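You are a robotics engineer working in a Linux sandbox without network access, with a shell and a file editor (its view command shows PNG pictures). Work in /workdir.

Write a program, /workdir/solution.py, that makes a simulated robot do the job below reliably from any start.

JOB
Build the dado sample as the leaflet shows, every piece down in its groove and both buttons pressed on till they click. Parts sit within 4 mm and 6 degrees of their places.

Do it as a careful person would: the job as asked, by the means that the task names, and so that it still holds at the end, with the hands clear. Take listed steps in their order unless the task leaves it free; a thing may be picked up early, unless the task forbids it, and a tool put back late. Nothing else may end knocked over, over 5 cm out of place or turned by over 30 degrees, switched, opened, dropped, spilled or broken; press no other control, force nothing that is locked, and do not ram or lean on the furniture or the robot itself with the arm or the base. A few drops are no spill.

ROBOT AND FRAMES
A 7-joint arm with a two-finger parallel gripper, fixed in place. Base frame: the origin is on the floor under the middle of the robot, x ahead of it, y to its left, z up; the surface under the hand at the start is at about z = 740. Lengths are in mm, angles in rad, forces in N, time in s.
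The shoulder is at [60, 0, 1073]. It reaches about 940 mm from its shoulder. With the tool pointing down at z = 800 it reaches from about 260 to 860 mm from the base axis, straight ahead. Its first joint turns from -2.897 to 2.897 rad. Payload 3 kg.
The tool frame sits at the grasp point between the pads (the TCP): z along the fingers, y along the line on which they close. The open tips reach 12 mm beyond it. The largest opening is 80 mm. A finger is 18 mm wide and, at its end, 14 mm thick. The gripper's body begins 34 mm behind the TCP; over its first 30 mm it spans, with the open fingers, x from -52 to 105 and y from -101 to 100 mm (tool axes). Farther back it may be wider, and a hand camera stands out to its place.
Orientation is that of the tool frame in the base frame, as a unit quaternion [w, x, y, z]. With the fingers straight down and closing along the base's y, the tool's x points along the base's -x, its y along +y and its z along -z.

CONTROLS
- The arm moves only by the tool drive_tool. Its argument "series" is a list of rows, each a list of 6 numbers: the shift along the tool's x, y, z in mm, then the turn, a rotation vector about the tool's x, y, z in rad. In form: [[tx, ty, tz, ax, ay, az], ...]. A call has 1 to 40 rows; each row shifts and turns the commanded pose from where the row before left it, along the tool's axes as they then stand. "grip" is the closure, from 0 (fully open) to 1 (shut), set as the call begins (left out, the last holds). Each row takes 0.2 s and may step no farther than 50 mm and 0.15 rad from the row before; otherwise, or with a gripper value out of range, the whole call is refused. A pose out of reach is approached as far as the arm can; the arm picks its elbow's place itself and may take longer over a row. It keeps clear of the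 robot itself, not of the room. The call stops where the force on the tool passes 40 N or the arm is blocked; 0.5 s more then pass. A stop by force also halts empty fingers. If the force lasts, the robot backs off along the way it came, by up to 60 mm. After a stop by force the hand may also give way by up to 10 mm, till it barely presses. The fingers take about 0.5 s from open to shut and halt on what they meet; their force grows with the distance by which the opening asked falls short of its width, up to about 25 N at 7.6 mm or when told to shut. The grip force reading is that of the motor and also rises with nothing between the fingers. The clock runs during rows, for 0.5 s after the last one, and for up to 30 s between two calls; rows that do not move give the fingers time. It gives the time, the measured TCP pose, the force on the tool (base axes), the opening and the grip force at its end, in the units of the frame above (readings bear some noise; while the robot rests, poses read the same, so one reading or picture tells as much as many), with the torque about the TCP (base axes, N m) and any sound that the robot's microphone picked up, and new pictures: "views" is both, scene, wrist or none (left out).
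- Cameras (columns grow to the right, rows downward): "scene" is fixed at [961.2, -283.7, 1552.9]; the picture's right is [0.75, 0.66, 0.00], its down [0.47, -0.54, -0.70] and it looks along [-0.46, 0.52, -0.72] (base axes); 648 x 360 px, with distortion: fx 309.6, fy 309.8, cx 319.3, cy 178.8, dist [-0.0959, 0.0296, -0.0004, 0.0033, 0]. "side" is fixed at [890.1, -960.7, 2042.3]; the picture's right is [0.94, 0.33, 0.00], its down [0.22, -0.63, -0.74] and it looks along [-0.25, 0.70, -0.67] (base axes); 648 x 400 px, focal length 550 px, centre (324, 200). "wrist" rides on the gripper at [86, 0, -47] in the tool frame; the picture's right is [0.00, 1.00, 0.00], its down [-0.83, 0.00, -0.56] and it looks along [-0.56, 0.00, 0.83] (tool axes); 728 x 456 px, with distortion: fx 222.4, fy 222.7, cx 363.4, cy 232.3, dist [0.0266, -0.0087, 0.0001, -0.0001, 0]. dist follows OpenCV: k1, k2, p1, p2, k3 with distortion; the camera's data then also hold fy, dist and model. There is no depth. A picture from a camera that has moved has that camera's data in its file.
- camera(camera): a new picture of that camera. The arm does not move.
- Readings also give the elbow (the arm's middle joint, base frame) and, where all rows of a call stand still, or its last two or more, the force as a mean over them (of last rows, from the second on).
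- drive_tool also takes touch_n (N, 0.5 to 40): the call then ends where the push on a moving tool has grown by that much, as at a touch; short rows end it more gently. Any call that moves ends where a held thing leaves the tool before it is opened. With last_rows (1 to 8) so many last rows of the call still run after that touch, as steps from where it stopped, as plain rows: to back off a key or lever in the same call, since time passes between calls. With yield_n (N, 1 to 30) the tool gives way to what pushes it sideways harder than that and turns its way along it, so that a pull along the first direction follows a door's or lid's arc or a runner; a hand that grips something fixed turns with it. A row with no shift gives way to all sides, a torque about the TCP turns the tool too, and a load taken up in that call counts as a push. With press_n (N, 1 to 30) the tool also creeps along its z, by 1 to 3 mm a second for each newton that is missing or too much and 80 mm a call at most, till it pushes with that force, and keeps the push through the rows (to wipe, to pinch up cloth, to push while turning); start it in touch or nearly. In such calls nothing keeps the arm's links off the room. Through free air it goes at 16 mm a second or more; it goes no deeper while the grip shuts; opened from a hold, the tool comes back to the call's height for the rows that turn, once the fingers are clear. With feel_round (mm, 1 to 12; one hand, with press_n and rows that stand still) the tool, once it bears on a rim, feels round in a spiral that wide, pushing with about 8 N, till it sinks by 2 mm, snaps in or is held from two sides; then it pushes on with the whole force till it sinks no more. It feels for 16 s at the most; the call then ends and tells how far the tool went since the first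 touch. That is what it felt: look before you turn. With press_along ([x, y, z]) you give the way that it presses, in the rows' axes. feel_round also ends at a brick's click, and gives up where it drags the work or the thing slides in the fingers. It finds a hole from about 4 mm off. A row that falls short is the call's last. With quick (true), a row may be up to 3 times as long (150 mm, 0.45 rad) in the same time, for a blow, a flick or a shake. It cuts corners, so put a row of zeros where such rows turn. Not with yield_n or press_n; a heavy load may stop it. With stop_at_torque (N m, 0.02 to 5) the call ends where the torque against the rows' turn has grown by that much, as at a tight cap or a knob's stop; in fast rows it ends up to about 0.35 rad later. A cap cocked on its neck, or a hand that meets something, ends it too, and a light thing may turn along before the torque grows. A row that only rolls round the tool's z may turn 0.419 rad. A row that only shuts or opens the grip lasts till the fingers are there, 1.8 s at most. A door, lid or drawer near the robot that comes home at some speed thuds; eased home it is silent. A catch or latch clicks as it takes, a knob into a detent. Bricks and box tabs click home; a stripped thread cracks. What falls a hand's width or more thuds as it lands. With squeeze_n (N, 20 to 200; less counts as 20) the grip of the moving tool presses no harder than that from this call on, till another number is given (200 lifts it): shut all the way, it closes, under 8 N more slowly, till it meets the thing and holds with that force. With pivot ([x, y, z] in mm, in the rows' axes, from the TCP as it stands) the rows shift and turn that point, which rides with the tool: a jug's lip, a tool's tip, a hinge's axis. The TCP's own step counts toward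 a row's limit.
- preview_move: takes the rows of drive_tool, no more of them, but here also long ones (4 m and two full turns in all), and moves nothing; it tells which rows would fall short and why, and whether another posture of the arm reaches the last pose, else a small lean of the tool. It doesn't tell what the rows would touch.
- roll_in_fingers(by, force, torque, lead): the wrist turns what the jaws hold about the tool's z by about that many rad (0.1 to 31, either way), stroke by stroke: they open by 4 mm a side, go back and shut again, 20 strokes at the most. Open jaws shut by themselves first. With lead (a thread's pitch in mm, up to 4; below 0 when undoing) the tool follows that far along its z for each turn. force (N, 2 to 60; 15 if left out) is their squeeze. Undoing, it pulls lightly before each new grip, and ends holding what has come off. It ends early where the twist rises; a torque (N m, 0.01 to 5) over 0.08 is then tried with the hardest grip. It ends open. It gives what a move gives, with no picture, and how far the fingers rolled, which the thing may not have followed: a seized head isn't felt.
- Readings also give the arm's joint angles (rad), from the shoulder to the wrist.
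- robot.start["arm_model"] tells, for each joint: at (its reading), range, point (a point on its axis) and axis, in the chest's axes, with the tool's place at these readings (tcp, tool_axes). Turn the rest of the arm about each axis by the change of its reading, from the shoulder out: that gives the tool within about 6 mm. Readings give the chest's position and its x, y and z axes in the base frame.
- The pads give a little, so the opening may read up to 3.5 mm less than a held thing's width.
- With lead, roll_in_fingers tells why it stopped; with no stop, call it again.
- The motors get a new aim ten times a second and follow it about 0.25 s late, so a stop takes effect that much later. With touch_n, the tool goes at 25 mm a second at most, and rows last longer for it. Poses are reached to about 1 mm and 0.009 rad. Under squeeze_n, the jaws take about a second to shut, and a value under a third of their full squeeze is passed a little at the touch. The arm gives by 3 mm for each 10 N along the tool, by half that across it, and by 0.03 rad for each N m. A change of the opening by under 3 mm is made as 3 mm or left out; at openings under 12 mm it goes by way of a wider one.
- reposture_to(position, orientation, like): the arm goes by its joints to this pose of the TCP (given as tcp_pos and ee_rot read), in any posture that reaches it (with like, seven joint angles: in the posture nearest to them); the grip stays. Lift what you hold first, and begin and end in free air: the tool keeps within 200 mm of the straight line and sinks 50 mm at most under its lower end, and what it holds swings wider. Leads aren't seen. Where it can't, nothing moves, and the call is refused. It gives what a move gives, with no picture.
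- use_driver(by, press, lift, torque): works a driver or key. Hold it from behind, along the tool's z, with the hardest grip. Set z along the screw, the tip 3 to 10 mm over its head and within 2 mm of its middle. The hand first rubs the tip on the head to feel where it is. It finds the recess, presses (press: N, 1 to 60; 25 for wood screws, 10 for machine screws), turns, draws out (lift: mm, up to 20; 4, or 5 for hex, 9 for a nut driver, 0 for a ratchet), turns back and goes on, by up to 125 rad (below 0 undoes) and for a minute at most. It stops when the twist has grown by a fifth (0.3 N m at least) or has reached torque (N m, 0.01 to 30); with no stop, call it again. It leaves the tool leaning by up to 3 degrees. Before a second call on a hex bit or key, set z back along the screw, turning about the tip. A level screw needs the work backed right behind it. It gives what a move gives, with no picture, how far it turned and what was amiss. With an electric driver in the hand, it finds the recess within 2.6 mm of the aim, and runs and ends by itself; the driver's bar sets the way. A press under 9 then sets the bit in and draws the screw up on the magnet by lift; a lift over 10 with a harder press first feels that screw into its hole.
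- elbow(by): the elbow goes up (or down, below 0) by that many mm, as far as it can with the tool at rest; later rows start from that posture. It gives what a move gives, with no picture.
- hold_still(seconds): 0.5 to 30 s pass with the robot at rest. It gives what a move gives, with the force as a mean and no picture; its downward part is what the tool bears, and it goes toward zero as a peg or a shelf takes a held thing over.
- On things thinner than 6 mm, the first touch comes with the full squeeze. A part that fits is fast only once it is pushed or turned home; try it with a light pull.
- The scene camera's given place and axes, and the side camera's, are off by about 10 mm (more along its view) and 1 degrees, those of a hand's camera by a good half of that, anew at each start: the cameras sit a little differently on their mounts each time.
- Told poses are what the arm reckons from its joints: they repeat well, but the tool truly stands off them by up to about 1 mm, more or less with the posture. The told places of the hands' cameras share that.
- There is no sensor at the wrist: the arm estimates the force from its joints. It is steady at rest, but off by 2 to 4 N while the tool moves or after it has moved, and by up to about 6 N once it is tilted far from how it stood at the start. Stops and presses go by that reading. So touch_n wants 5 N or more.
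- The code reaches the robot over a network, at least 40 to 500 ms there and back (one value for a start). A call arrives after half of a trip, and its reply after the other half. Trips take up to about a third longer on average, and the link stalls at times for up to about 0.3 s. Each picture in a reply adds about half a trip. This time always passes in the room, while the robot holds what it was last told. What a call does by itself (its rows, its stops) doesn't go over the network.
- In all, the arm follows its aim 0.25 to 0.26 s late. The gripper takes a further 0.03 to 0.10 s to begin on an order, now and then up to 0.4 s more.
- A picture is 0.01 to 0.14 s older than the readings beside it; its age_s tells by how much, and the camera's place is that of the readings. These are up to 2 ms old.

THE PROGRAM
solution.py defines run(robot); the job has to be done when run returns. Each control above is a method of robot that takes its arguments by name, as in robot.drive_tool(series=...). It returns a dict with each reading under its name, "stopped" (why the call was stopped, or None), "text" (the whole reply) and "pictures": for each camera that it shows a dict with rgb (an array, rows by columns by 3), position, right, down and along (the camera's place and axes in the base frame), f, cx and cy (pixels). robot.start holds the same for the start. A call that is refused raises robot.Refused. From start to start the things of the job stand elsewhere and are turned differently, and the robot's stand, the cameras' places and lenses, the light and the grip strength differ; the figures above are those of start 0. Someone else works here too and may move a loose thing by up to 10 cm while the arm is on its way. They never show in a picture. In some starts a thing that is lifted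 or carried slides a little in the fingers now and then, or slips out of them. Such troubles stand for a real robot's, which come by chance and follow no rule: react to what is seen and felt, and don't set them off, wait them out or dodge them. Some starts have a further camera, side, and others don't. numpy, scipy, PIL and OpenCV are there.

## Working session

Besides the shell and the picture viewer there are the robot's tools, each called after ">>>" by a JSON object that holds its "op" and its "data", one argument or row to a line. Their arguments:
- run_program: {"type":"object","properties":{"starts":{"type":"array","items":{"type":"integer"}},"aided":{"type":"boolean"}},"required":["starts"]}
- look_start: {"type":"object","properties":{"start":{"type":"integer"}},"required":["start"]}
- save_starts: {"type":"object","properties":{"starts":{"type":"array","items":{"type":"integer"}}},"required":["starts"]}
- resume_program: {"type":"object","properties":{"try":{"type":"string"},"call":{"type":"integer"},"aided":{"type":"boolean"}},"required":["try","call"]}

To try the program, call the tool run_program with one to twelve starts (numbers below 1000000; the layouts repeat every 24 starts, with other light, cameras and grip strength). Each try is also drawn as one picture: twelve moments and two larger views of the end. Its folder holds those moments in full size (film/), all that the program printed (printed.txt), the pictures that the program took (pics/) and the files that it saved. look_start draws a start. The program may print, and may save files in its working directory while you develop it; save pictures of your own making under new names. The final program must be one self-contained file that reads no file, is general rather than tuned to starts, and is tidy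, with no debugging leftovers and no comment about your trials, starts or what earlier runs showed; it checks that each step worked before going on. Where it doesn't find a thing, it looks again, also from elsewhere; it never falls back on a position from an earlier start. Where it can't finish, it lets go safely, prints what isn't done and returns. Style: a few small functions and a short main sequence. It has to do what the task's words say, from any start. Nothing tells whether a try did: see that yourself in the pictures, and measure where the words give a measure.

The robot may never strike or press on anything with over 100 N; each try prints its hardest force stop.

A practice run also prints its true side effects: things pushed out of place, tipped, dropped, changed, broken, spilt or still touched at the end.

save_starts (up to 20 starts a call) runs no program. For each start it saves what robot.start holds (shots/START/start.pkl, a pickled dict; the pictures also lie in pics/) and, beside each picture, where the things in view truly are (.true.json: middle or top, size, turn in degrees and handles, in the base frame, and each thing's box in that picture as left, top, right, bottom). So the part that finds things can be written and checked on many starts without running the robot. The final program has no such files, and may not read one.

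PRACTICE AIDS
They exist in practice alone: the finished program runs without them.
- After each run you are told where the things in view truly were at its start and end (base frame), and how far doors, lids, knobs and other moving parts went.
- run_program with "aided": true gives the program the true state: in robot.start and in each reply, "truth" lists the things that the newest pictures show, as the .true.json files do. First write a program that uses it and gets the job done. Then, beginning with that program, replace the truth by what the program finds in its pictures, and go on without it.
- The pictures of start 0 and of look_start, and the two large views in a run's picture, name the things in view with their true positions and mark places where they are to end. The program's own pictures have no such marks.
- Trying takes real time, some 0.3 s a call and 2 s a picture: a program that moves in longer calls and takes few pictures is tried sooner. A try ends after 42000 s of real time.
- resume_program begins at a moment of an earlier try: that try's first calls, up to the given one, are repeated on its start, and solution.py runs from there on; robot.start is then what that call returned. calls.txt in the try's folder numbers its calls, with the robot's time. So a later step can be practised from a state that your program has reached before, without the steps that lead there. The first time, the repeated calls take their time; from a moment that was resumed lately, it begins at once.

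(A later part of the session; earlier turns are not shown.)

>>> {"op": "run_program", "data": {
  "starts": [0,2,3,4]
}}

```text
start 0: the program ran to its end; ended at 1639 s after 971 calls; force stops 0; side effects: none; picture: runs/022_start0/film.png
truly, at the start (base frame, mm): beadboard middle [251.0, 414.0, 813.0], turned -45.0 degrees; beadboard middle [294.0, 456.0, 813.0], turned -45.0 degrees; beadboard middle [336.0, 498.0, 813.0], turned -45.0 degrees; beadboard middle [378.0, 541.0, 813.0], turned -45.0 degrees; fluted post middle [381.0, 647.0, 841.0], turned 50.0 degrees; plinth block middle [209.0, 475.0, 783.0], turned 130.0 degrees; beadboard middle [626.0, 39.0, 813.0], turned -45.0 degrees; beadboard middle [668.0, 81.0, 813.0], turned -45.0 degrees; beadboard middle [711.0, 124.0, 813.0], turned -45.0 degrees; beadboard middle [753.0, 166.0, 813.0], turned -45.0 degrees; fluted post middle [792.0, 270.0, 829.0], turned 122.0 degrees; plinth block middle [845.0, 173.0, 783.0], turned 131.0 degrees; skirting board middle [515.0, 303.0, 776.0], turned -45.0 degrees; shoe moulding middle [484.0, 271.0, 761.0], turned -45.0 degrees; grooved top rail middle [450.0, 237.0, 766.0], turned -45.0 degrees; chair rail middle [408.0, 196.0, 761.0], turned -45.0 degrees
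truly, at the end (base frame, mm): beadboard middle [541.0, 406.0, 831.0], turned -46.0 degrees; beadboard middle [114.0, 587.0, 801.0], turned 75.0 degrees; beadboard middle [642.0, 305.0, 831.0], turned -46.0 degrees; beadboard middle [516.0, 431.0, 831.0], turned -46.0 degrees; fluted post middle [469.0, 478.0, 849.0], turned 135.0 degrees; plinth block middle [450.0, 458.0, 803.0], turned -45.0 degrees; beadboard middle [617.0, 330.0, 831.0], turned -46.0 degrees; beadboard middle [591.0, 355.0, 831.0], turned -45.0 degrees; beadboard middle [490.0, 457.0, 831.0], turned -46.0 degrees; beadboard middle [566.0, 381.0, 831.0], turned -45.0 degrees; fluted post middle [690.0, 257.0, 849.0], turned -44.0 degrees; plinth block middle [670.0, 238.0, 803.0], turned 135.0 degrees; skirting board middle [568.0, 356.0, 796.0], turned -45.0 degrees; shoe moulding middle [556.0, 343.0, 786.0], turned -45.0 degrees; grooved top rail middle [450.0, 237.0, 766.0], turned -45.0 degrees; chair rail middle [408.0, 196.0, 761.0], turned -45.0 degrees
Trying again: the beadboard doesn't show in the fingers
Trying again: the beadboard doesn't show in the fingers
Trying again: the beadboard doesn't show in the fingers
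Trying again: the beadboard doesn't show in the fingers
Trying again: the beadboard doesn't show in the fingers
RESULT failed at 13 beadboard

start 2: the program ran to its end; ended at 1534 s after 1081 calls; force stops 61, the hardest at 52 N; side effects: none; picture: runs/022_start2/film.png
truly, at the start (base frame, mm): beadboard middle [216.0, 449.0, 813.0], turned -45.0 degrees; beadboard middle [258.0, 491.0, 813.0], turned -45.0 degrees; beadboard middle [301.0, 534.0, 813.0], turned -45.0 degrees; beadboard middle [343.0, 576.0, 813.0], turned -45.0 degrees; fluted post middle [291.0, 727.0, 841.0], turned 168.0 degrees; plinth block middle [150.0, 519.0, 783.0], turned -43.0 degrees; beadboard middle [590.0, 74.0, 813.0], turned -45.0 degrees; beadboard middle [633.0, 117.0, 813.0], turned -45.0 degrees; beadboard middle [675.0, 159.0, 813.0], turned -45.0 degrees; beadboard middle [718.0, 202.0, 813.0], turned -45.0 degrees; fluted post middle [871.0, 133.0, 841.0], turned -128.0 degrees; plinth block middle [655.0, -47.0, 783.0], turned 105.0 degrees; skirting board middle [479.0, 338.0, 776.0], turned -45.0 degrees; shoe moulding middle [448.0, 307.0, 761.0], turned -45.0 degrees; grooved top rail middle [414.0, 273.0, 766.0], turned -45.0 degrees; chair rail middle [373.0, 231.0, 761.0], turned -45.0 degrees
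truly, at the end (base frame, mm): beadboard middle [216.0, 448.0, 813.0], turned -45.0 degrees; beadboard middle [258.0, 491.0, 813.0], turned -45.0 degrees; beadboard middle [301.0, 533.0, 813.0], turned -45.0 degrees; beadboard middle [343.0, 576.0, 813.0], turned -45.0 degrees; fluted post middle [67.0, 642.0, 758.0], turned 45.0 degrees; plinth block middle [150.0, 518.0, 783.0], turned -44.0 degrees; beadboard middle [591.0, 74.0, 813.0], turned -45.0 degrees; beadboard middle [633.0, 116.0, 813.0], turned -45.0 degrees; beadboard middle [675.0, 158.0, 813.0], turned -45.0 degrees; beadboard middle [718.0, 201.0, 813.0], turned -45.0 degrees; fluted post middle [871.0, 132.0, 841.0], turned -128.0 degrees; plinth block middle [655.0, -47.0, 783.0], turned 105.0 degrees; skirting board middle [533.0, 387.0, 796.0], turned -45.0 degrees; shoe moulding middle [521.0, 376.0, 786.0], turned -45.0 degrees; grooved top rail middle [414.0, 272.0, 766.0], turned -45.0 degrees; chair rail middle [373.0, 230.0, 761.0], turned -45.0 degrees
Trying again: the post doesn't go in
Trying again: the post doesn't go in
Trying again: the post doesn't go in
Trying again: the post doesn't go in
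Trying again: the post doesn't go in
RESULT failed at 2 post

start 3: the program ran to its end; ended at 1219 s after 597 calls; force stops 0; side effects: none; picture: runs/022_start3/film.png
truly, at the start (base frame, mm): beadboard middle [216.0, 449.0, 813.0], turned -45.0 degrees; beadboard middle [258.0, 491.0, 813.0], turned -45.0 degrees; beadboard middle [301.0, 534.0, 813.0], turned -45.0 degrees; beadboard middle [343.0, 576.0, 813.0], turned -45.0 degrees; fluted post middle [151.0, 504.0, 841.0], turned 94.0 degrees; plinth block middle [402.0, 624.0, 783.0], turned -144.0 degrees; beadboard middle [590.0, 74.0, 813.0], turned -45.0 degrees; beadboard middle [633.0, 117.0, 813.0], turned -45.0 degrees; beadboard middle [675.0, 159.0, 813.0], turned -45.0 degrees; beadboard middle [718.0, 202.0, 813.0], turned -45.0 degrees; fluted post middle [791.0, 200.0, 841.0], turned 27.0 degrees; plinth block middle [584.0, 173.0, 783.0], turned 33.0 degrees; skirting board middle [479.0, 338.0, 776.0], turned -45.0 degrees; shoe moulding middle [448.0, 307.0, 761.0], turned -45.0 degrees; grooved top rail middle [414.0, 273.0, 766.0], turned -45.0 degrees; chair rail middle [373.0, 231.0, 761.0], turned -45.0 degrees
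truly, at the end (base frame, mm): beadboard middle [216.0, 449.0, 813.0], turned -45.0 degrees; beadboard middle [258.0, 491.0, 813.0], turned -45.0 degrees; beadboard middle [649.0, -52.0, 813.0], turned -45.0 degrees; beadboard middle [456.0, 491.0, 831.0], turned -45.0 degrees; fluted post middle [434.0, 513.0, 849.0], turned -45.0 degrees; plinth block middle [415.0, 494.0, 803.0], turned -46.0 degrees; beadboard middle [590.0, 74.0, 813.0], turned -45.0 degrees; beadboard middle [633.0, 117.0, 813.0], turned -45.0 degrees; beadboard middle [639.0, 14.0, 813.0], turned 45.0 degrees; beadboard middle [718.0, 201.0, 813.0], turned -45.0 degrees; fluted post middle [654.0, 293.0, 849.0], turned 135.0 degrees; plinth block middle [636.0, 273.0, 803.0], turned 135.0 degrees; skirting board middle [532.0, 391.0, 796.0], turned -45.0 degrees; shoe moulding middle [521.0, 378.0, 786.0], turned -45.0 degrees; grooved top rail middle [414.0, 273.0, 766.0], turned -45.0 degrees; chair rail middle [373.0, 231.0, 761.0], turned -45.0 degrees
Trying again: the beadboard doesn't sit in its place
Trying again: the beadboard doesn't sit in its place
Trying again: the beadboard doesn't sit in its place
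Trying again: the beadboard doesn't sit in its place
Trying again: the beadboard doesn't sit in its place
RESULT failed at 6 beadboard

start 4: the program ran to its end; ended at 1349 s after 779 calls; force stops 0; side effects: none; picture: runs/022_start4/film.png
truly, at the start (base frame, mm): beadboard middle [357.0, 449.0, 813.0], turned -45.0 degrees; beadboard middle [400.0, 491.0, 813.0], turned -45.0 degrees; beadboard middle [442.0, 534.0, 813.0], turned -45.0 degrees; beadboard middle [484.0, 576.0, 813.0], turned -45.0 degrees; fluted post middle [250.0, 737.0, 758.0], turned -47.0 degrees; plinth block middle [310.0, 507.0, 783.0], turned 56.0 degrees; beadboard middle [732.0, 74.0, 813.0], turned -45.0 degrees; beadboard middle [774.0, 117.0, 813.0], turned -45.0 degrees; beadboard middle [817.0, 159.0, 813.0], turned -45.0 degrees; beadboard middle [859.0, 202.0, 813.0], turned -45.0 degrees; fluted post middle [753.0, 207.0, 841.0], turned 82.0 degrees; plinth block middle [725.0, 144.0, 783.0], turned 13.0 degrees; skirting board middle [621.0, 338.0, 776.0], turned -45.0 degrees; shoe moulding middle [590.0, 307.0, 761.0], turned -45.0 degrees; grooved top rail middle [556.0, 273.0, 766.0], turned -45.0 degrees; chair rail middle [514.0, 231.0, 761.0], turned -45.0 degrees
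truly, at the end (base frame, mm): beadboard middle [357.0, 449.0, 813.0], turned -45.0 degrees; beadboard middle [282.0, 571.0, 813.0], turned -165.0 degrees; beadboard middle [564.0, 312.0, 813.0], turned 135.0 degrees; beadboard middle [146.0, 583.0, 801.0], turned 135.0 degrees; fluted post middle [796.0, 293.0, 849.0], turned 135.0 degrees; plinth block middle [777.0, 273.0, 803.0], turned 135.0 degrees; beadboard middle [732.0, 74.0, 813.0], turned -45.0 degrees; beadboard middle [774.0, 117.0, 813.0], turned -45.0 degrees; beadboard middle [378.0, 385.0, 813.0], turned 45.0 degrees; beadboard middle [859.0, 202.0, 813.0], turned -45.0 degrees; fluted post middle [576.0, 513.0, 849.0], turned -46.0 degrees; plinth block middle [556.0, 494.0, 803.0], turned 135.0 degrees; skirting board middle [674.0, 392.0, 796.0], turned -45.0 degrees; shoe moulding middle [663.0, 379.0, 786.0], turned -45.0 degrees; grooved top rail middle [556.0, 273.0, 766.0], turned -45.0 degrees; chair rail middle [514.0, 231.0, 761.0], turned -45.0 degrees
Trying again: the plinth block has slid too far
Trying again: the beadboard doesn't show in the fingers
Trying again: the beadboard doesn't show in the fingers
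Trying again: the beadboard doesn't sit in its place
Trying again: the beadboard doesn't show in the fingers
Trying again: the beadboard doesn't show in the fingers
RESULT failed at 6 beadboard
```

```bash
cd /workdir; grep -n "post" runs/022_start2/log.txt | head -14 | cut -c1-170; grep -n "force on the tool" runs/022_start2/calls.log | head -3 | cut -c1-200; n=$(grep -n "force on the tool" runs/022_start2/calls.log | head -1 | cut -d: -f1); sed -n "$((n-8)),$((n+5))p" runs/022_start2/calls.log | cut -c1-210; ls runs/022_start2/pics | grep scene; grep keys runs/022_start2/calls.log | cut -c1-600
```

```text
7: 124   54    stock post 2.7 @(-408,50,89) tilt 0 yaw 32
8: 131   54    stock post 2.6 @(422,40,89) tilt 0 yaw -83
57: 394  280    plan post lean 0/0 gap 12.0/12.0 at [ -0.   0. 147.] w30 @(-157,-0,97) tilt 0 yaw -0
58: 400  290 #35 hover post 0.59 0.45 [-0.0 0.2 -0.0|-0 0 -4]
59: 404  298    down post [0.4 -0.2 0.5|-2 -2 -3] None 49.7
60: 406  299    grip post [-0.6 -0.4 -0.1|4 3 -3] 29.5 29.6
61: 418  308 #36 held post 0.52 [-1.1 -0.1 -0.5|-2 1 0]  base 0.30 [-0.5 -0.5 0.0|0 -0 -2]
62: 460  327    peck post 22 (0, 0, 0) [-1.1 5.3 35.3|75 -26 12] -> [-1.2 5.6 35.2|75 -26 12] 36.3 True
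63: 498  345    peck post 22 (0.0, 0.5, 0) [-0.9 4.6 35.6|93 -21 9] -> [-0.9 5.2 35.6|93 -21 9] 36.9 True
64: 535  362    peck post 22 (0.0, -0.5, 0) [-0.1 3.8 35.5|85 -20 7] -> [-0.3 4.1 35.6|83 -19 7] 36.8 True
65: 575  380    peck post 22 (0.7, 0.0, 0) [0.0 4.1 35.7|89 -18 9] -> [0.1 4.1 35.7|88 -21 9] 36.9 True
66: 613  397    peck post 22 (-0.7, 0.0, 0) [-1.4 3.7 34.9|68 -14 1] -> [-1.4 2.7 35.2|65 -11 1] 36.1 True
67: 653  415    peck post 22 (0.0, 1.0, 0) [-0.7 5.2 34.8|73 -25 7] -> [-1.4 5.4 34.9|74 -23 5] 36.0 True
68: 692  432    peck post 22 (0.0, -1.0, 0) [-0.6 2.7 35.0|81 -20 10] -> [-1.0 1.9 35.1|77 -15 7] 36.2 True
68:80 139.5 drive 8 [ 0.  -0.  11.5] {'touch_n': 6} q 0.56 0.58 0.04 2.00 -0.04 0.56 -1.73 at [556.6, 341.5, 800.6] F [0.7, 0.7, 2.4] w 13.0 stopped in row 4: the force on the tool changed by as much 
69:   keys {'stopped in row 4': "the force on the tool changed by as much as was asked; the commanded pose now lies on the row's line, as far along as the tool got"}
75:88 149.3 drive 8 [ 0.1  0.  11.5] {'touch_n': 6} q 0.54 0.59 0.06 2.00 -0.04 0.55 -1.74 at [558.1, 341.7, 799.5] F [2.6, 0.8, 0.5] w 13.0 stopped in row 6: the force on the tool changed by as much 
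71 125.1 drive 10 [-0.4 -0.2 33.1] {'touch_n': 6} q 0.53 0.47 0.03 2.36 -0.03 0.31 -1.77 at [484.3, 269.4, 770.1] F [1.1, -0.3, 2.4] w 19.5 
72 126.2 drive 1 [ 0. -0.  0.] {'grip': 1.0} q 0.53 0.47 0.03 2.36 -0.03 0.31 -1.77 at [484.3, 269.4, 770.3] F [0.7, -0.2, 3.3] w 13.0 
73 127.5 drive 3 [ -0.1  -0.1 -30. ] {} q 0.52 0.39 0.04 2.38 -0.03 0.37 -1.77 at [484.3, 268.9, 800.7] F [1.6, 0.3, 0.0] w 13.0 
74 129.4 drive 6 [  -0.5   -0.5 -120. ] {} q 0.49 0.10 0.07 2.38 -0.00 0.66 -1.79 at [484.5, 269.3, 920.0] F [1.9, 1.3, 0.1] w 13.0 
75 130.9 repos 1 [0 0 0] {} q 0.57 0.35 0.04 2.01 -0.01 0.78 -1.75 at [557.3, 342.4, 920.7] F [1.2, 0.3, 0.9] w 13.0 
76 132.7 drive 5 [ 0.7  1.  98.4] {} q 0.56 0.54 0.04 2.01 -0.03 0.59 -1.73 at [556.7, 340.6, 822.6] F [2.4, 0.4, 1.6] w 13.0 
78 136.7 drive 12 [ 0.1 -0.  17.6] {'touch_n': 6} q 0.56 0.57 0.04 2.01 -0.04 0.56 -1.73 at [557.0, 340.4, 804.6] F [0.3, -1.2, 1.8] w 13.0 
79 138.0 drive 3 [-1.  -0.4  1.4] {} q 0.56 0.58 0.04 2.00 -0.04 0.56 -1.73 at [556.6, 341.4, 802.8] F [0.8, -0.3, 0.4] w 13.0 
80 139.5 drive 8 [ 0.  -0.  11.5] {'touch_n': 6} q 0.56 0.58 0.04 2.00 -0.04 0.56 -1.73 at [556.6, 341.5, 800.6] F [0.7, 0.7, 2.4] w 13.0 stopped in row 4: the force on the tool changed by as much as was aske
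   keys {'stopped in row 4': "the force on the tool changed by as much as was asked; the commanded pose now lies on the row's line, as far along as the tool got"}
82 141.2 drive 1 [ -0.    0.  -11.6] {} q 0.56 0.56 0.05 2.01 -0.04 0.58 -1.73 at [555.9, 341.3, 812.5] F [1.9, -1.2, -1.6] w 13.0 
84 143.7 drive 4 [ 0. -0.  5.] {'touch_n': 6} q 0.55 0.57 0.05 2.01 -0.04 0.56 -1.73 at [556.1, 341.1, 807.3] F [1.6, -1.0, 1.6] w 13.0 
85 144.9 drive 3 [ 1.2 -1.1  3. ] {} q 0.55 0.58 0.05 2.00 -0.04 0.56 -1.74 at [557.4, 341.9, 803.8] F [0.6, 1.5, 1.0] w 13.0 
86 146.2 drive 3 [ 0.8  0.4 -0.7] {} q 0.54 0.58 0.05 2.00 -0.04 0.56 -1.74 at [557.9, 340.5, 804.8] F [0.4, -0.2, 1.0] w 13.0 
000_scene.json
000_scene.png
243_scene.json
243_scene.png
247_scene.json
247_scene.png
251_scene.json
251_scene.png
255_scene.json
255_scene.png
   keys {'ee_rot': [0.0, 0.0, 1.0, 0.0], 'mean force': [0.0, -0.01, -0.02], 'elbow': [34.9, -62.0, 1393.1], 'chest position': [-0.1, 0.1, 1073.1], 'moment': [0.01, 0.01, 0.01], 't': 1.2, 'gripper_width': 79.9, 'gripper_force': 0.0, 'joint angles': [1.194, -0.463, 0.0, 2.747, 0.0, 0.855, 1.194], 'chest axes': [[1.0, 0.0, 0.0], [0.0, 1.0, 0.0], [0.0, 0.0, 1.0]], 'stopped': None, 'ft_force': [0.1, 0.0, 0.0], 'tcp_pos': [194.6, 339.5, 996.5], "joints allow a turn about the tool's z of": [1.396, -5.585]}
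   keys {'stopped in row 4': "the force on the tool changed by as much as was asked; the commanded pose now lies on the row's line, as far along as the tool got"}
   keys {'stopped in row 6': "the force on the tool changed by as much as was asked; the commanded pose now lies on the row's line, as far along as the tool got"}
   keys {'stopped in row 5': "the force on the tool changed by as much as was asked; the commanded pose now lies on the row's line, as far along as the tool got"}
   keys {'stopped in row 8': "the force on the tool changed by as much as was asked; the commanded pose now lies on the row's line, as far along as the tool got"}
   keys {'stopped in row 7': "the force on the tool changed by as much as was asked; the commanded pose now lies on the row's line, as far along as the tool got"}
   keys {'stopped in row 11': "the force on the tool changed by as much as was asked; the commanded pose now lies on the row's line, as far along as the tool got"}
   keys {'stopped in row 2': 'the force on the tool passed its limit at 49 N (the readings are from after the stop); the commanded pose is now the measured one', 'stops so far': '1, the hardest at 49 N'}
   keys {'stopped in row 3': "the force on the tool changed by as much as was asked; the commanded pose now lies on the row's line, as far along as the tool got"}
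   keys {'stopped in row 1': 'the force on the tool passed its limit at 46 N (the readings are from after the stop); the commanded pose is now the measured one'}
   keys {'stopped in row 10': "the force on the tool changed by as much as was asked; the commanded pose now lies on the row's line, as far along as the tool got"}
   keys {'stopped in row 9': "the force on the tool changed by as much as was asked; the commanded pose now lies on the row's line, as far along as the tool got"}
```

```bash
cd /workdir && for s in 0 3 4; do echo "== $s"; awk '/after plint/{n++} n>=2' runs/022_start$s/log.txt | grep -v " down \| grip " | cut -c1-150 | head -70; done
```

```text
== 0
 867  743 #53 after plint 0.49 [0.3 0.6 0.5|2 -0 2] 0.49 0.18 0.09 0.26
 868  743    plan beadb lean 0/0 gap 10.9/3.0 at [  4.   0. 115.] w12 @(-126,1,79) tilt 0 yaw -0
 873  752 #54 hover beadb 0.53 0.53 [-0.3 0.9 -0.4|-1 -2 5]
 889  771 #55 held beadb 0.48 [-0.0 0.0 -0.7|1 2 -0]  base 0.35 [0.4 -0.2 0.0|0 0 -2]
 922  798    peck beadb 140 (0, 0, 0) [-0.2 -0.0 142.7|2 2 -4] -> [0.5 0.7 16.4|2 2 -4] 16.5 False
 925  799 #56 held beadb 0.14 [-0.0 -0.1 -0.1|-0 0 -0]  base 0.32 [0.6 0.1 0.0|0 0 -1]
 936  807    peck beadb 12 (0, 0, 0) [0.2 -0.1 14.3|1 -2 -6] -> [0.2 0.6 -0.3|1 -2 -6] -0.3 True
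 939  810 #57 after beadb 0.21 [-0.0 0.1 -0.0|-3 -0 1] 0.21 0.16 0.18 0.13
 939  810    plan beadb lean 0/0 gap 12.0/5.0 at [ -7.   0. 115.] w12 @(-89,0,79) tilt 0 yaw -0
 943  816 #58 hover beadb 0.48 0.48 [0.4 0.5 -0.0|0 0 4]
 956  829 #59 held beadb 0.52 [0.1 0.0 -0.4|1 2 0]  base 0.32 [1.0 -0.0 0.0|0 0 -2]
 994  854    peck beadb 122 (0, 0, 0) [-0.7 0.2 124.8|4 1 1] -> [-0.3 0.7 16.7|4 1 1] 16.7 False
 998  855 #60 held beadb 0.28 [-0.0 -0.0 -0.3|-0 -0 0]  base 0.29 [1.0 0.1 0.0|0 0 -1]
1014  863    peck beadb 12 (0, 0, 0) [-0.1 0.1 14.8|5 -3 -1] -> [-0.1 0.2 0.1|5 -3 -1] 0.2 True
1017  865 #61 after beadb 0.46 [-0.1 1.0 -0.4|8 -0 -2] 0.46 0.16 0.21 0.13
1018  865    plan beadb lean 0/0 gap 12.0/12.0 at [ -2.   0. 115.] w12 @(-53,0,79) tilt 0 yaw -0
1024  876 #62 hover beadb 0.53 0.53 [-0.5 -0.3 0.0|0 0 14]
1040  893 #63 held beadb 0.50 [-0.1 -0.2 -0.3|3 -2 -0]  base 0.32 [-0.5 -0.5 0.0|0 0 -0]
1081  919    peck beadb 122 (0, 0, 0) [-0.2 0.0 124.5|3 2 2] -> [-0.2 0.6 17.2|7 2 2] 17.3 False
1085  920 #64 held beadb 0.45 [-0.3 -0.3 -0.2|2 -2 -1]  base 0.31 [-0.9 -0.8 0.0|0 0 1]
1120  934    peck beadb 12 (0, 0, 0) [-0.3 -0.0 13.9|0 1 -2] -> [-0.5 0.8 -0.3|4 3 -2] -0.2 True
1123  936 #65 after beadb 0.58 [0.1 0.8 -0.1|5 -1 2] 0.58 0.48 0.48 0.46
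1124  936    plan beadb lean 0/0 gap 12.0/12.0 at [ -2.   0. 115.] w12 @(-19,-1,79) tilt 0 yaw 0
1127  942 #66 hover beadb 0.51 0.51 [-1.9 -0.5 -0.0|0 0 23]
1145  956 #67 held beadb 0.38 [-0.0 -0.3 0.6|4 -3 -1]  base 0.30 [-0.4 -0.5 0.0|0 0 0]
1165  968    peck beadb 122 (0, 0, 0) [-0.2 -0.0 124.5|2 2 -1] -> [0.0 -0.0 16.4|4 2 -1] 16.5 False
1169  968 #68 held beadb 0.41 [-0.0 -0.3 0.6|4 -2 -1]  base 0.29 [-1.2 -0.8 0.0|0 0 0]
1197  979    peck beadb 12 (0, 0, 0) [0.0 0.0 14.4|-2 4 -3] -> [0.1 0.4 -0.5|-1 2 -3] -0.5 True
1200  981 #69 after beadb 0.57 [0.1 0.4 0.1|5 -2 3] 0.57 0.49 0.45 0.46
1200  981    plan beadb lean 0/0 gap 11.0/12.0 at [ -2.   0. 115.] w12 @(17,-1,79) tilt 0 yaw 0
1207  992 #70 hover beadb 0.52 0.52 [0.2 0.2 0.0|0 0 4]
1217 1005 #71 held beadb 0.45 [-0.6 0.1 -0.8|-4 5 0]  base 0.31 [0.3 0.2 0.0|0 0 -2]
1239 1024    peck beadb 122 (0, 0, 0) [-0.0 -0.1 124.9|-3 5 -0] -> [1.3 -0.6 16.6|-3 5 -0] 16.7 False
1243 1024 #72 held beadb 0.36 [-0.3 0.1 -0.6|-1 -0 0]  base 0.28 [0.2 -0.0 0.0|0 0 -1]
1254 1032    peck beadb 12 (0, 0, 0) [-0.3 0.0 14.4|-5 0 1] -> [-0.5 0.2 0.4|-7 -1 -1] 0.5 True
1257 1035 #73 after beadb 0.55 [-0.0 -0.1 -0.0|-0 1 -4] 0.55 0.33 0.37 0.32
1257 1035    plan beadb lean 0/0 gap 12.0/12.0 at [ -2.   0. 115.] w12 @(55,0,79) tilt 0 yaw -0
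1261 1041 #74 hover beadb 0.47 0.47 [0.2 0.1 0.0|0 0 5]
1274 1056 #75 held beadb 0.50 [-0.1 0.0 -0.7|-1 2 0]  base 0.34 [0.2 0.2 0.0|0 0 0]
1284 1068    peck beadb 122 (0, 0, 0) [-0.0 0.0 124.7|6 2 0] -> [-0.3 0.5 16.5|6 2 0] 16.6 False
1286 1069 #76 held beadb 0.45 [-0.1 0.0 -0.8|1 1 -0]  base 0.31 [0.4 0.0 0.0|0 0 -0]
1296 1076    peck beadb 12 (0, 0, 0) [-0.1 0.0 14.5|5 1 0] -> [-0.3 0.6 0.8|5 1 0] 0.8 True
1299 1078 #77 after beadb 0.38 [-0.0 -0.0 0.1|-0 2 -3] 0.38 0.26 0.31 0.19
1299 1078    plan beadb lean 0/0 gap 12.0/11.0 at [ -2.   0. 115.] w12 @(90,-0,79) tilt 0 yaw 0
1303 1084 #78 hover beadb 0.51 0.51 [-0.2 -0.9 -0.7|3 -0 1]
1316 1098 #79 held beadb 0.49 [0.3 0.0 -0.5|1 4 0]  base 0.32 [0.4 0.2 0.0|-0 0 0]
1341 1124    peck beadb 122 (0, 0, 0) [0.5 -0.1 124.5|5 1 2] -> [0.7 0.2 16.3|3 -0 2] 16.4 False
1344 1125 #80 held beadb 0.37 [-0.0 0.1 -0.2|-0 1 0]  base 0.33 [0.3 -0.3 0.0|-0 0 1]
1388 1146    peck beadb 12 (0, 0, 0) [-0.2 0.1 14.9|-5 -4 0] -> [-0.0 0.3 -0.4|-2 -5 0] -0.3 True
1391 1148 #81 after beadb 0.42 [-0.0 -0.0 -0.3|1 -4 -2] 0.42 0.29 0.34 0.24
1391 1148    plan beadb lean -0/0 gap 12.0/5.0 at [ -7.   0. 115.] w12 @(126,-0,79) tilt 0 yaw 0
1398 1162 #82 hover beadb 0.35 0.35 [-1.3 -0.3 0.5|-0 -2 17]
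1418 1182 #83 held beadb 0.43 [0.1 -0.1 0.9|2 -1 -0]  base 0.44 [-0.8 -0.5 0.0|-0 0 1]
1433 1192    peck beadb 140 (0, 0, 0) [-0.2 -0.1 142.6|0 0 3] -> [0.0 0.4 127.3|2 1 3] 127.3 False
1437 1193 #84 held beadb 0.41 [0.1 -0.1 0.8|2 -1 -0]  base 0.33 [-0.8 -0.5 0.0|-0 0 -2]
1469 1204    peck beadb 122 (0, 0, 0) [0.0 -0.0 124.0|1 1 6] -> [-0.1 0.3 16.9|5 1 8] 16.9 False
1473 1204 #85 held beadb 0.00 [-0.0 0.0 0.0|-0 0 -0]  base 0.23 [-1.3 -0.6 0.0|0 0 -2]
Trying again: the beadboard doesn't show in the fingers
1494 1216 #86 held beadb 0.38 [0.1 -0.0 1.0|2 -2 -0]  base 0.10 [-1.3 -0.6 0.0|0 0 -2]
1500 1221    floor beadb [0.1 -0.0 0.3|3 4 -1] True
1518 1249 #89 locate beadb 2.9 @(-349,-158,61) tilt 0 yaw 119 moved 0.9
1518 1249    plan beadb lean 0/0 gap 12.0/5.0 at [ -7.   0. 115.] w12 @(125,-1,79) tilt 0 yaw -0
1523 1259 #90 hover beadb 0.42 0.32 [-0.0 -0.0 0.1|0 0 -0]
1542 1274 #91 held beadb 0.44 [-0.2 -0.1 -0.3|2 -1 -0]  base 0.34 [-0.6 -0.3 0.0|0 0 0]
1571 1296    peck beadb 140 (0, 0, 0) [0.4 -0.2 143.2|1 1 -1] -> [0.1 0.1 127.0|1 1 -1] 127.1 False
1575 1296 #92 held beadb 0.42 [-0.2 -0.1 -0.2|2 -2 -0]  base 0.31 [-0.8 -0.4 0.0|0 0 -3]
1611 1309    peck beadb 122 (0, 0, 0) [0.3 -0.1 124.5|0 1 2] -> [0.1 0.7 16.7|2 1 2] 16.8 False
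1615 1310 #93 held beadb 0.00 [-0.0 -0.0 -0.0|0 0 -0]  base 0.26 [-1.1 -0.3 0.0|0 0 -4]
Trying again: the beadboard doesn't show in the fingers
1635 1321 #94 held beadb 0.39 [0.0 -0.0 -0.3|2 -1 -0]  base 0.06 [-1.1 -0.3 0.0|0 0 -4]
== 3
 888  784 #42 after plint 0.57 [-0.6 0.3 0.4|1 0 1] 0.57 0.13 0.22 0.33
 888  784    plan beadb lean 10/10 gap 12.0/5.6 at [  5.   0. 115.] w12 @(-126,1,79) tilt 0 yaw -0
 896  798 #43 hover beadb 0.42 0.42 [0.1 0.6 -0.0|-0 1 0]
 910  812 #44 held beadb 0.52 [0.1 0.0 0.3|0 0 0]  base 0.34 [0.4 -0.2 -0.0|0 0 -1]
 938  831    peck beadb 140 (0, 0, 0) [0.1 -0.2 142.7|-3 0 4] -> [0.4 0.2 17.1|-2 1 2] 17.2 False
 944  832 #45 held beadb 0.14 [0.0 -0.0 0.2|-0 0 0]  base 0.32 [0.3 -0.3 -0.0|0 0 -1]
 998  852    peck beadb 12 (0, 0, 0) [0.1 -0.2 14.7|3 5 3] -> [-0.0 0.9 -0.5|2 6 3] -0.3 False
1003  855 #46 after beadb 0.17 [-0.0 0.0 -0.1|-1 -1 0] 0.17 0.07 0.12 0.04
Trying again: the beadboard doesn't sit in its place
1020  879 #49 locate beadb 1.7 @(-126,-0,79) tilt 0 yaw 0 moved 0.5
1021  879    plan beadb lean 10/10 gap 5.2/5.6 at [  5.   0. 115.] w12 @(-126,-0,79) tilt 0 yaw 0
1028  895 #50 hover beadb 0.45 0.14 [0.0 -0.0 0.0|-0 0 -0]
1045  911 #51 held beadb 0.52 [-0.2 0.0 0.1|0 3 0]  base 0.34 [0.3 -0.0 -0.0|0 0 -1]
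1064  927    peck beadb 140 (0, 0, 0) [-0.1 -0.0 142.5|-0 4 2] -> [0.6 -0.2 17.0|-1 6 1] 17.1 False
1067  928 #52 held beadb 0.15 [0.0 -0.0 0.0|-0 0 -0]  base 0.29 [0.2 -0.1 -0.0|0 0 -1]
1106  952    peck beadb 12 (0, 0, 0) [0.2 0.3 13.5|-1 2 1] -> [0.2 0.6 0.2|-1 2 1] 0.2 True
1110  955 #53 after beadb 0.17 [0.0 0.0 0.1|-2 0 1] 0.17 0.08 0.13 -0.01
Trying again: the beadboard doesn't sit in its place
1126  980 #56 locate beadb 1.7 @(-126,0,79) tilt 0 yaw 0 moved 0.4
1127  980    plan beadb lean 10/10 gap 5.3/5.6 at [  5.   0. 115.] w12 @(-126,-0,79) tilt 0 yaw 0
1135  996 #57 hover beadb 0.43 0.12 [0.0 -0.0 0.0|0 0 -1]
1149 1012 #58 held beadb 0.51 [-0.2 0.0 -0.0|1 1 0]  base 0.34 [0.2 -0.1 0.0|-0 0 -0]
1169 1026    peck beadb 140 (0, 0, 0) [0.2 -0.2 143.1|1 1 1] -> [1.0 -1.0 16.6|-3 1 -1] 16.6 False
1174 1027 #59 held beadb 0.16 [-0.0 -0.0 -0.1|-0 -0 -0]  base 0.33 [0.3 -0.1 0.0|-0 0 0]
1206 1042    peck beadb 12 (0, 0, 0) [-0.1 -0.1 14.2|2 1 -1] -> [-0.6 0.2 0.1|2 1 -1] 0.1 True
1211 1045 #60 after beadb 0.17 [-0.0 -0.0 -0.1|0 -1 -0] 0.17 0.04 0.11 0.05
Trying again: the beadboard doesn't sit in its place
1227 1069 #63 locate beadb 2.0 @(-126,-0,79) tilt 180 yaw 0 moved 0.5
1228 1069    plan beadb lean 10/10 gap 5.0/5.6 at [  5.   0. 115.] w12 @(-126,-0,79) tilt 0 yaw -0
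1236 1085 #64 hover beadb 0.44 0.16 [0.0 0.0 -0.0|0 -0 0]
1253 1100 #65 held beadb 0.51 [-0.5 0.0 -0.0|0 2 0]  base 0.34 [0.2 -0.1 0.0|-0 0 -0]
1271 1118    peck beadb 140 (0, 0, 0) [0.1 -0.1 142.4|0 -1 -5] -> [1.6 1.1 17.0|0 -1 -5] 17.1 False
1274 1120 #66 held beadb 0.14 [-0.0 -0.0 -0.1|-0 -0 0]  base 0.36 [0.3 -0.2 0.0|-0 0 -2]
1287 1129    peck beadb 12 (0, 0, 0) [-0.1 -0.1 14.5|1 -4 -3] -> [0.2 0.1 0.1|3 -6 -4] 0.2 True
1292 1132 #67 after beadb 0.14 [0.1 0.0 0.2|-1 2 0] 0.14 0.05 0.09 0.01
Trying again: the beadboard doesn't sit in its place
1308 1156 #70 locate beadb 2.0 @(-125,-0,79) tilt 180 yaw -0 moved 0.5
1309 1156    plan beadb lean 10/10 gap 5.9/5.6 at [  5.   0. 115.] w12 @(-126,0,79) tilt 0 yaw -0
1316 1172 #71 hover beadb 0.46 0.14 [0.0 -0.0 -0.0|-0 -0 0]
1332 1186 #72 held beadb 0.49 [-0.5 0.2 -0.2|-1 1 0]  base 0.33 [0.2 -0.1 0.0|-0 0 -1]
1354 1204    peck beadb 140 (0, 0, 0) [0.3 0.1 142.1|-5 2 -2] -> [0.1 0.2 15.9|-4 5 -0] 16.1 False
1357 1205 #73 held beadb 0.13 [-0.1 -0.0 -0.3|-0 -0 0]  base 0.34 [0.4 -0.2 0.0|-0 0 -0]
1370 1213    peck beadb 12 (0, 0, 0) [0.0 0.1 15.0|-5 2 -1] -> [0.3 0.1 0.4|-5 2 -1] 0.5 True
1374 1216 #74 after beadb 0.09 [0.1 -0.0 0.1|0 2 -0] 0.09 0.02 0.04 -0.00
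Trying again: the beadboard doesn't sit in its place
RESULT failed at 6 beadboard
== 4
1045  918 #60 after plint 0.55 [-0.3 0.4 0.3|4 0 -1] 0.55 0.09 0.16 0.31
1046  918    plan beadb lean 0/0 gap 12.0/3.0 at [  4.   0. 115.] w12 @(-126,1,79) tilt 0 yaw -0
1052  930 #61 hover beadb 0.55 0.55 [0.3 0.6 -0.0|0 -1 5]
1067  946 #62 held beadb 0.51 [-0.4 0.0 -0.2|0 3 -0]  base 0.32 [0.3 -0.0 0.0|0 0 -2]
1088  958    peck beadb 140 (0, 0, 0) [-0.1 -0.1 142.9|1 3 -5] -> [-0.2 -0.1 16.7|1 3 -5] 16.8 False
1091  959 #63 held beadb 0.03 [0.0 -0.0 -0.1|-0 0 -0]  base 0.45 [0.4 0.1 0.0|0 0 -0]
Trying again: the beadboard doesn't show in the fingers
1111  973 #64 held beadb 0.64 [-0.2 -0.1 0.1|-1 0 0]  base 0.00 [0.4 0.1 0.0|0 0 -0]
1116  979    floor beadb [-0.4 -0.3 -0.6|1 2 2] True
1132 1001 #67 locate beadb 1.5 @(-265,-140,61) tilt 0 yaw 1 moved 0.2
1133 1001    plan beadb lean 0/0 gap 10.9/3.0 at [  4.   0. 115.] w12 @(-126,0,79) tilt 0 yaw -0
1140 1015 #68 hover beadb 0.46 0.57 [0.1 -0.0 0.0|0 0 -3]
1153 1030 #69 held beadb 0.52 [-0.4 0.0 -0.3|0 2 0]  base 0.31 [0.3 -0.3 0.0|0 0 -3]
1172 1042    peck beadb 140 (0, 0, 0) [-0.0 -0.1 142.8|1 3 3] -> [0.7 -0.2 16.4|1 3 3] 16.5 False
1176 1043 #70 held beadb 0.02 [0.0 -0.0 -0.0|-0 0 -0]  base 0.38 [0.5 0.1 0.0|0 0 -1]
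Trying again: the beadboard doesn't show in the fingers
1196 1060 #71 held beadb 0.59 [-0.2 -0.0 -0.0|-1 0 -0]  base 0.00 [0.5 0.1 0.0|0 0 -1]
1202 1065    floor beadb [0.0 -0.1 0.2|1 1 3] True
1218 1090 #74 locate beadb 3.0 @(20,-151,61) tilt 0 yaw 1 moved 0.7
1219 1090    plan beadb lean 0/0 gap 12.0/3.0 at [  4.   0. 115.] w12 @(-126,0,79) tilt 0 yaw -0
1224 1100 #75 hover beadb 0.49 0.54 [0.0 -0.1 0.0|-0 0 1]
1236 1114 #76 held beadb 0.51 [-0.3 0.0 -0.3|0 2 0]  base 0.31 [0.4 -0.3 0.0|0 0 -4]
1257 1133    peck beadb 140 (0, 0, 0) [-0.1 -0.2 142.9|-5 2 2] -> [0.2 0.1 16.1|-5 2 2] 16.2 False
1260 1134 #77 held beadb 0.17 [12.4 0.0 -2.7|-0 84 0] SLID base 0.36 [0.4 -0.0 0.0|0 0 -2]
1274 1146    peck beadb 12 (0, 0, 0) [0.1 0.1 14.8|2 -1 -1] -> [-0.1 0.3 2.9|2 -1 -1] 2.9 True
1277 1148 #78 after beadb 0.00 [0.0 0.0 0.0|-0 -0 0] 0.00 -0.02 -0.02 -0.03
Trying again: the beadboard doesn't sit in its place
1292 1167 #81 locate beadb 1.9 @(-103,0,79) tilt 180 yaw -0 moved 22.1
1293 1167    plan beadb lean 0/0 gap 5.1/3.0 at [  4.   0. 115.] w12 @(-125,0,79) tilt 0 yaw -0
1300 1181 #82 hover beadb 0.45 0.33 [-0.0 0.0 0.0|-0 0 -0]
1312 1195 #83 held beadb 0.48 [-0.6 0.1 -0.3|-2 2 0]  base 0.34 [0.5 -0.4 0.0|0 0 -3]
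1342 1222    peck beadb 140 (0, 0, 0) [-0.9 0.5 143.0|-0 1 -1] -> [0.1 0.1 15.9|-0 1 -1] 16.0 False
1344 1222 #84 held beadb 0.01 [0.0 -0.0 0.0|-0 -0 -0]  base 0.42 [0.4 -0.0 0.0|0 0 -1]
Trying again: the beadboard doesn't show in the fingers
1362 1238 #85 held beadb 0.56 [-0.4 -0.1 -0.2|-1 1 -0]  base 0.43 [0.4 -0.0 0.0|0 0 -1]
1367 1243    floor beadb [0.6 -0.2 0.8|7 0 1] True
1385 1267 #88 locate beadb 2.9 @(-22,-150,61) tilt 0 yaw -179 moved 2.0
1385 1267    plan beadb lean 0/0 gap 12.0/3.0 at [  4.   0. 115.] w12 @(-126,0,79) tilt 0 yaw -0
1389 1273 #89 hover beadb 0.43 0.47 [-0.2 0.3 0.2|0 0 -13]
1406 1296 #90 held beadb 0.52 [-0.0 0.0 -0.2|-0 3 0]  base 0.30 [0.3 -0.2 0.0|0 0 -4]
1433 1323    peck beadb 140 (0, 0, 0) [-0.1 0.5 142.7|-5 3 1] -> [0.7 -0.1 16.9|-5 3 1] 17.0 False
1435 1324 #91 held beadb 0.00 [0.0 -0.0 -0.0|0 -0 0]  base 0.38 [0.5 0.1 0.0|0 0 -2]
Trying again: the beadboard doesn't show in the fingers
1452 1339 #92 held beadb 0.59 [0.2 -0.0 -0.1|-1 3 -0]  base 0.41 [0.5 0.1 0.0|0 0 -2]
1459 1347    floor beadb [0.4 -0.2 0.2|4 3 0] True
RESULT failed at 6 beadboard
```

```bash
cd /workdir && n=$(grep -n "passed its limit" runs/022_start2/calls.log | head -1 | cut -d: -f1); sed -n "$((n-7)),$((n+4))p" runs/022_start2/calls.log | cut -c1-170; python -c "
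import cv2
a=cv2.imread('runs/022_start2/pics/243_scene.png');cv2.imwrite('v/z.png',cv2.resize(a[:260,150:520],None,fx=3,fy=3,interpolation=cv2.INTER_CUBIC))"; sed -n 1,12p runs/022_start2/log.txt | cut -c1-150
```

```text
202 302.1 drive 6 [   0.4   -0.5 -120. ] {} q 1.26 0.79 -0.00 0.94 0.00 1.41 1.49 at [291.3, 725.8, 1048.8] F [1.1, -1.0, -0.9] w 29.5 
203 304.3 repos 1 [0 0 0] {} q 1.10 0.53 0.00 1.36 0.00 1.25 1.61 at [381.0, 632.8, 1055.0] F [0.9, 1.1, 0.0] w 29.5 
204 305.8 repos 1 [0 0 0] {} q 0.94 0.28 0.01 1.75 0.00 1.11 1.73 at [433.0, 512.5, 1048.2] F [0.3, 0.2, -1.3] w 29.5 
205 308.3 drive 5 [-1.1  0.6 96.7] {} q 0.93 0.39 0.01 1.87 -0.01 0.89 1.74 at [434.8, 511.9, 951.4] F [0.4, -0.6, 0.1] w 29.5 
207 311.0 drive 12 [ 0.  -0.1 18.7] {'touch_n': 6} q 0.93 0.40 0.01 1.86 -0.01 0.88 1.74 at [435.6, 512.6, 944.9] F [1.4, -0.4, 1.0] w 29.5 stopped in row 7: the force on
208 312.3 drive 3 [ 1.7 -1.4 13.8] {} q 0.93 0.40 0.02 1.87 0.00 0.86 1.72 at [432.9, 515.5, 943.6] F [-0.5, 4.1, 21.4] w 29.5 
209 313.5 drive 3 [-2.4 -1.6 12.4] {} q 0.93 0.41 0.01 1.86 -0.01 0.86 1.74 at [434.5, 516.1, 941.7] F [-1.1, 5.3, 39.2] w 29.7 
210 314.5 drive 3 [-1.6 -3.1 10.5] {} q 0.93 0.41 0.01 1.86 -0.01 0.86 1.74 at [435.4, 516.0, 941.8] F [-1.2, 0.0, 2.3] w 29.7 stopped in row 2: the force on the tool pas
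   keys {'stopped in row 2': 'the force on the tool passed its limit at 49 N (the readings are from after the stop); the commanded pose is now the measured one', 'stops s
212 315.9 drive 3 [-0.9 -3.7 10.6] {} q 0.93 0.40 0.01 1.87 -0.01 0.85 1.74 at [434.6, 515.5, 941.7] F [0.7, 3.9, 19.8] w 29.7 
213 317.2 drive 3 [-1.1 -2.8 10.5] {} q 0.93 0.41 0.01 1.86 -0.01 0.87 1.74 at [434.7, 515.8, 941.5] F [2.4, 4.6, 36.6] w 29.7 
214 318.2 drive 3 [-1.2 -3.  10.3] {} q 0.93 0.41 0.01 1.85 -0.02 0.87 1.74 at [435.3, 516.6, 941.3] F [2.8, 0.3, 2.8] w 29.7 stopped in row 2: the force on the tool pass
  30   54    kit  7 0.42 [-1.3 7.4 -7.0|-1 4 3] [2.0 3.3 0.1|-0 -1 -0]
  34   54    stock leafl 2.3 @(-286,216,120) tilt 60 yaw 5
  37   54    stock skirt 2.9 @(-0,-92,24) tilt 0 yaw 0
  39   54    stock chair 3.3 @(-0,-243,9) tilt 0 yaw 0
  83   54    stock top r 2.0 @(-0,-184,14) tilt 0 yaw 180
 117   54    stock shoe  2.2 @(-0,-136,9) tilt 0 yaw 0
 124   54    stock post 2.7 @(-408,50,89) tilt 0 yaw 32
 131   54    stock post 2.6 @(422,40,89) tilt 0 yaw -83
 136   54    stock plint 3.0 @(396,-240,31) tilt 0 yaw -30
 141   54    stock plint 3.0 @(-361,-197,31) tilt 0 yaw -178
 145   54    stock butto 2.5 @(-142,-299,-3) tilt 0 yaw 107
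 159   54    stock butto 2.2 @(418,-201,9) tilt 0 yaw 172
```

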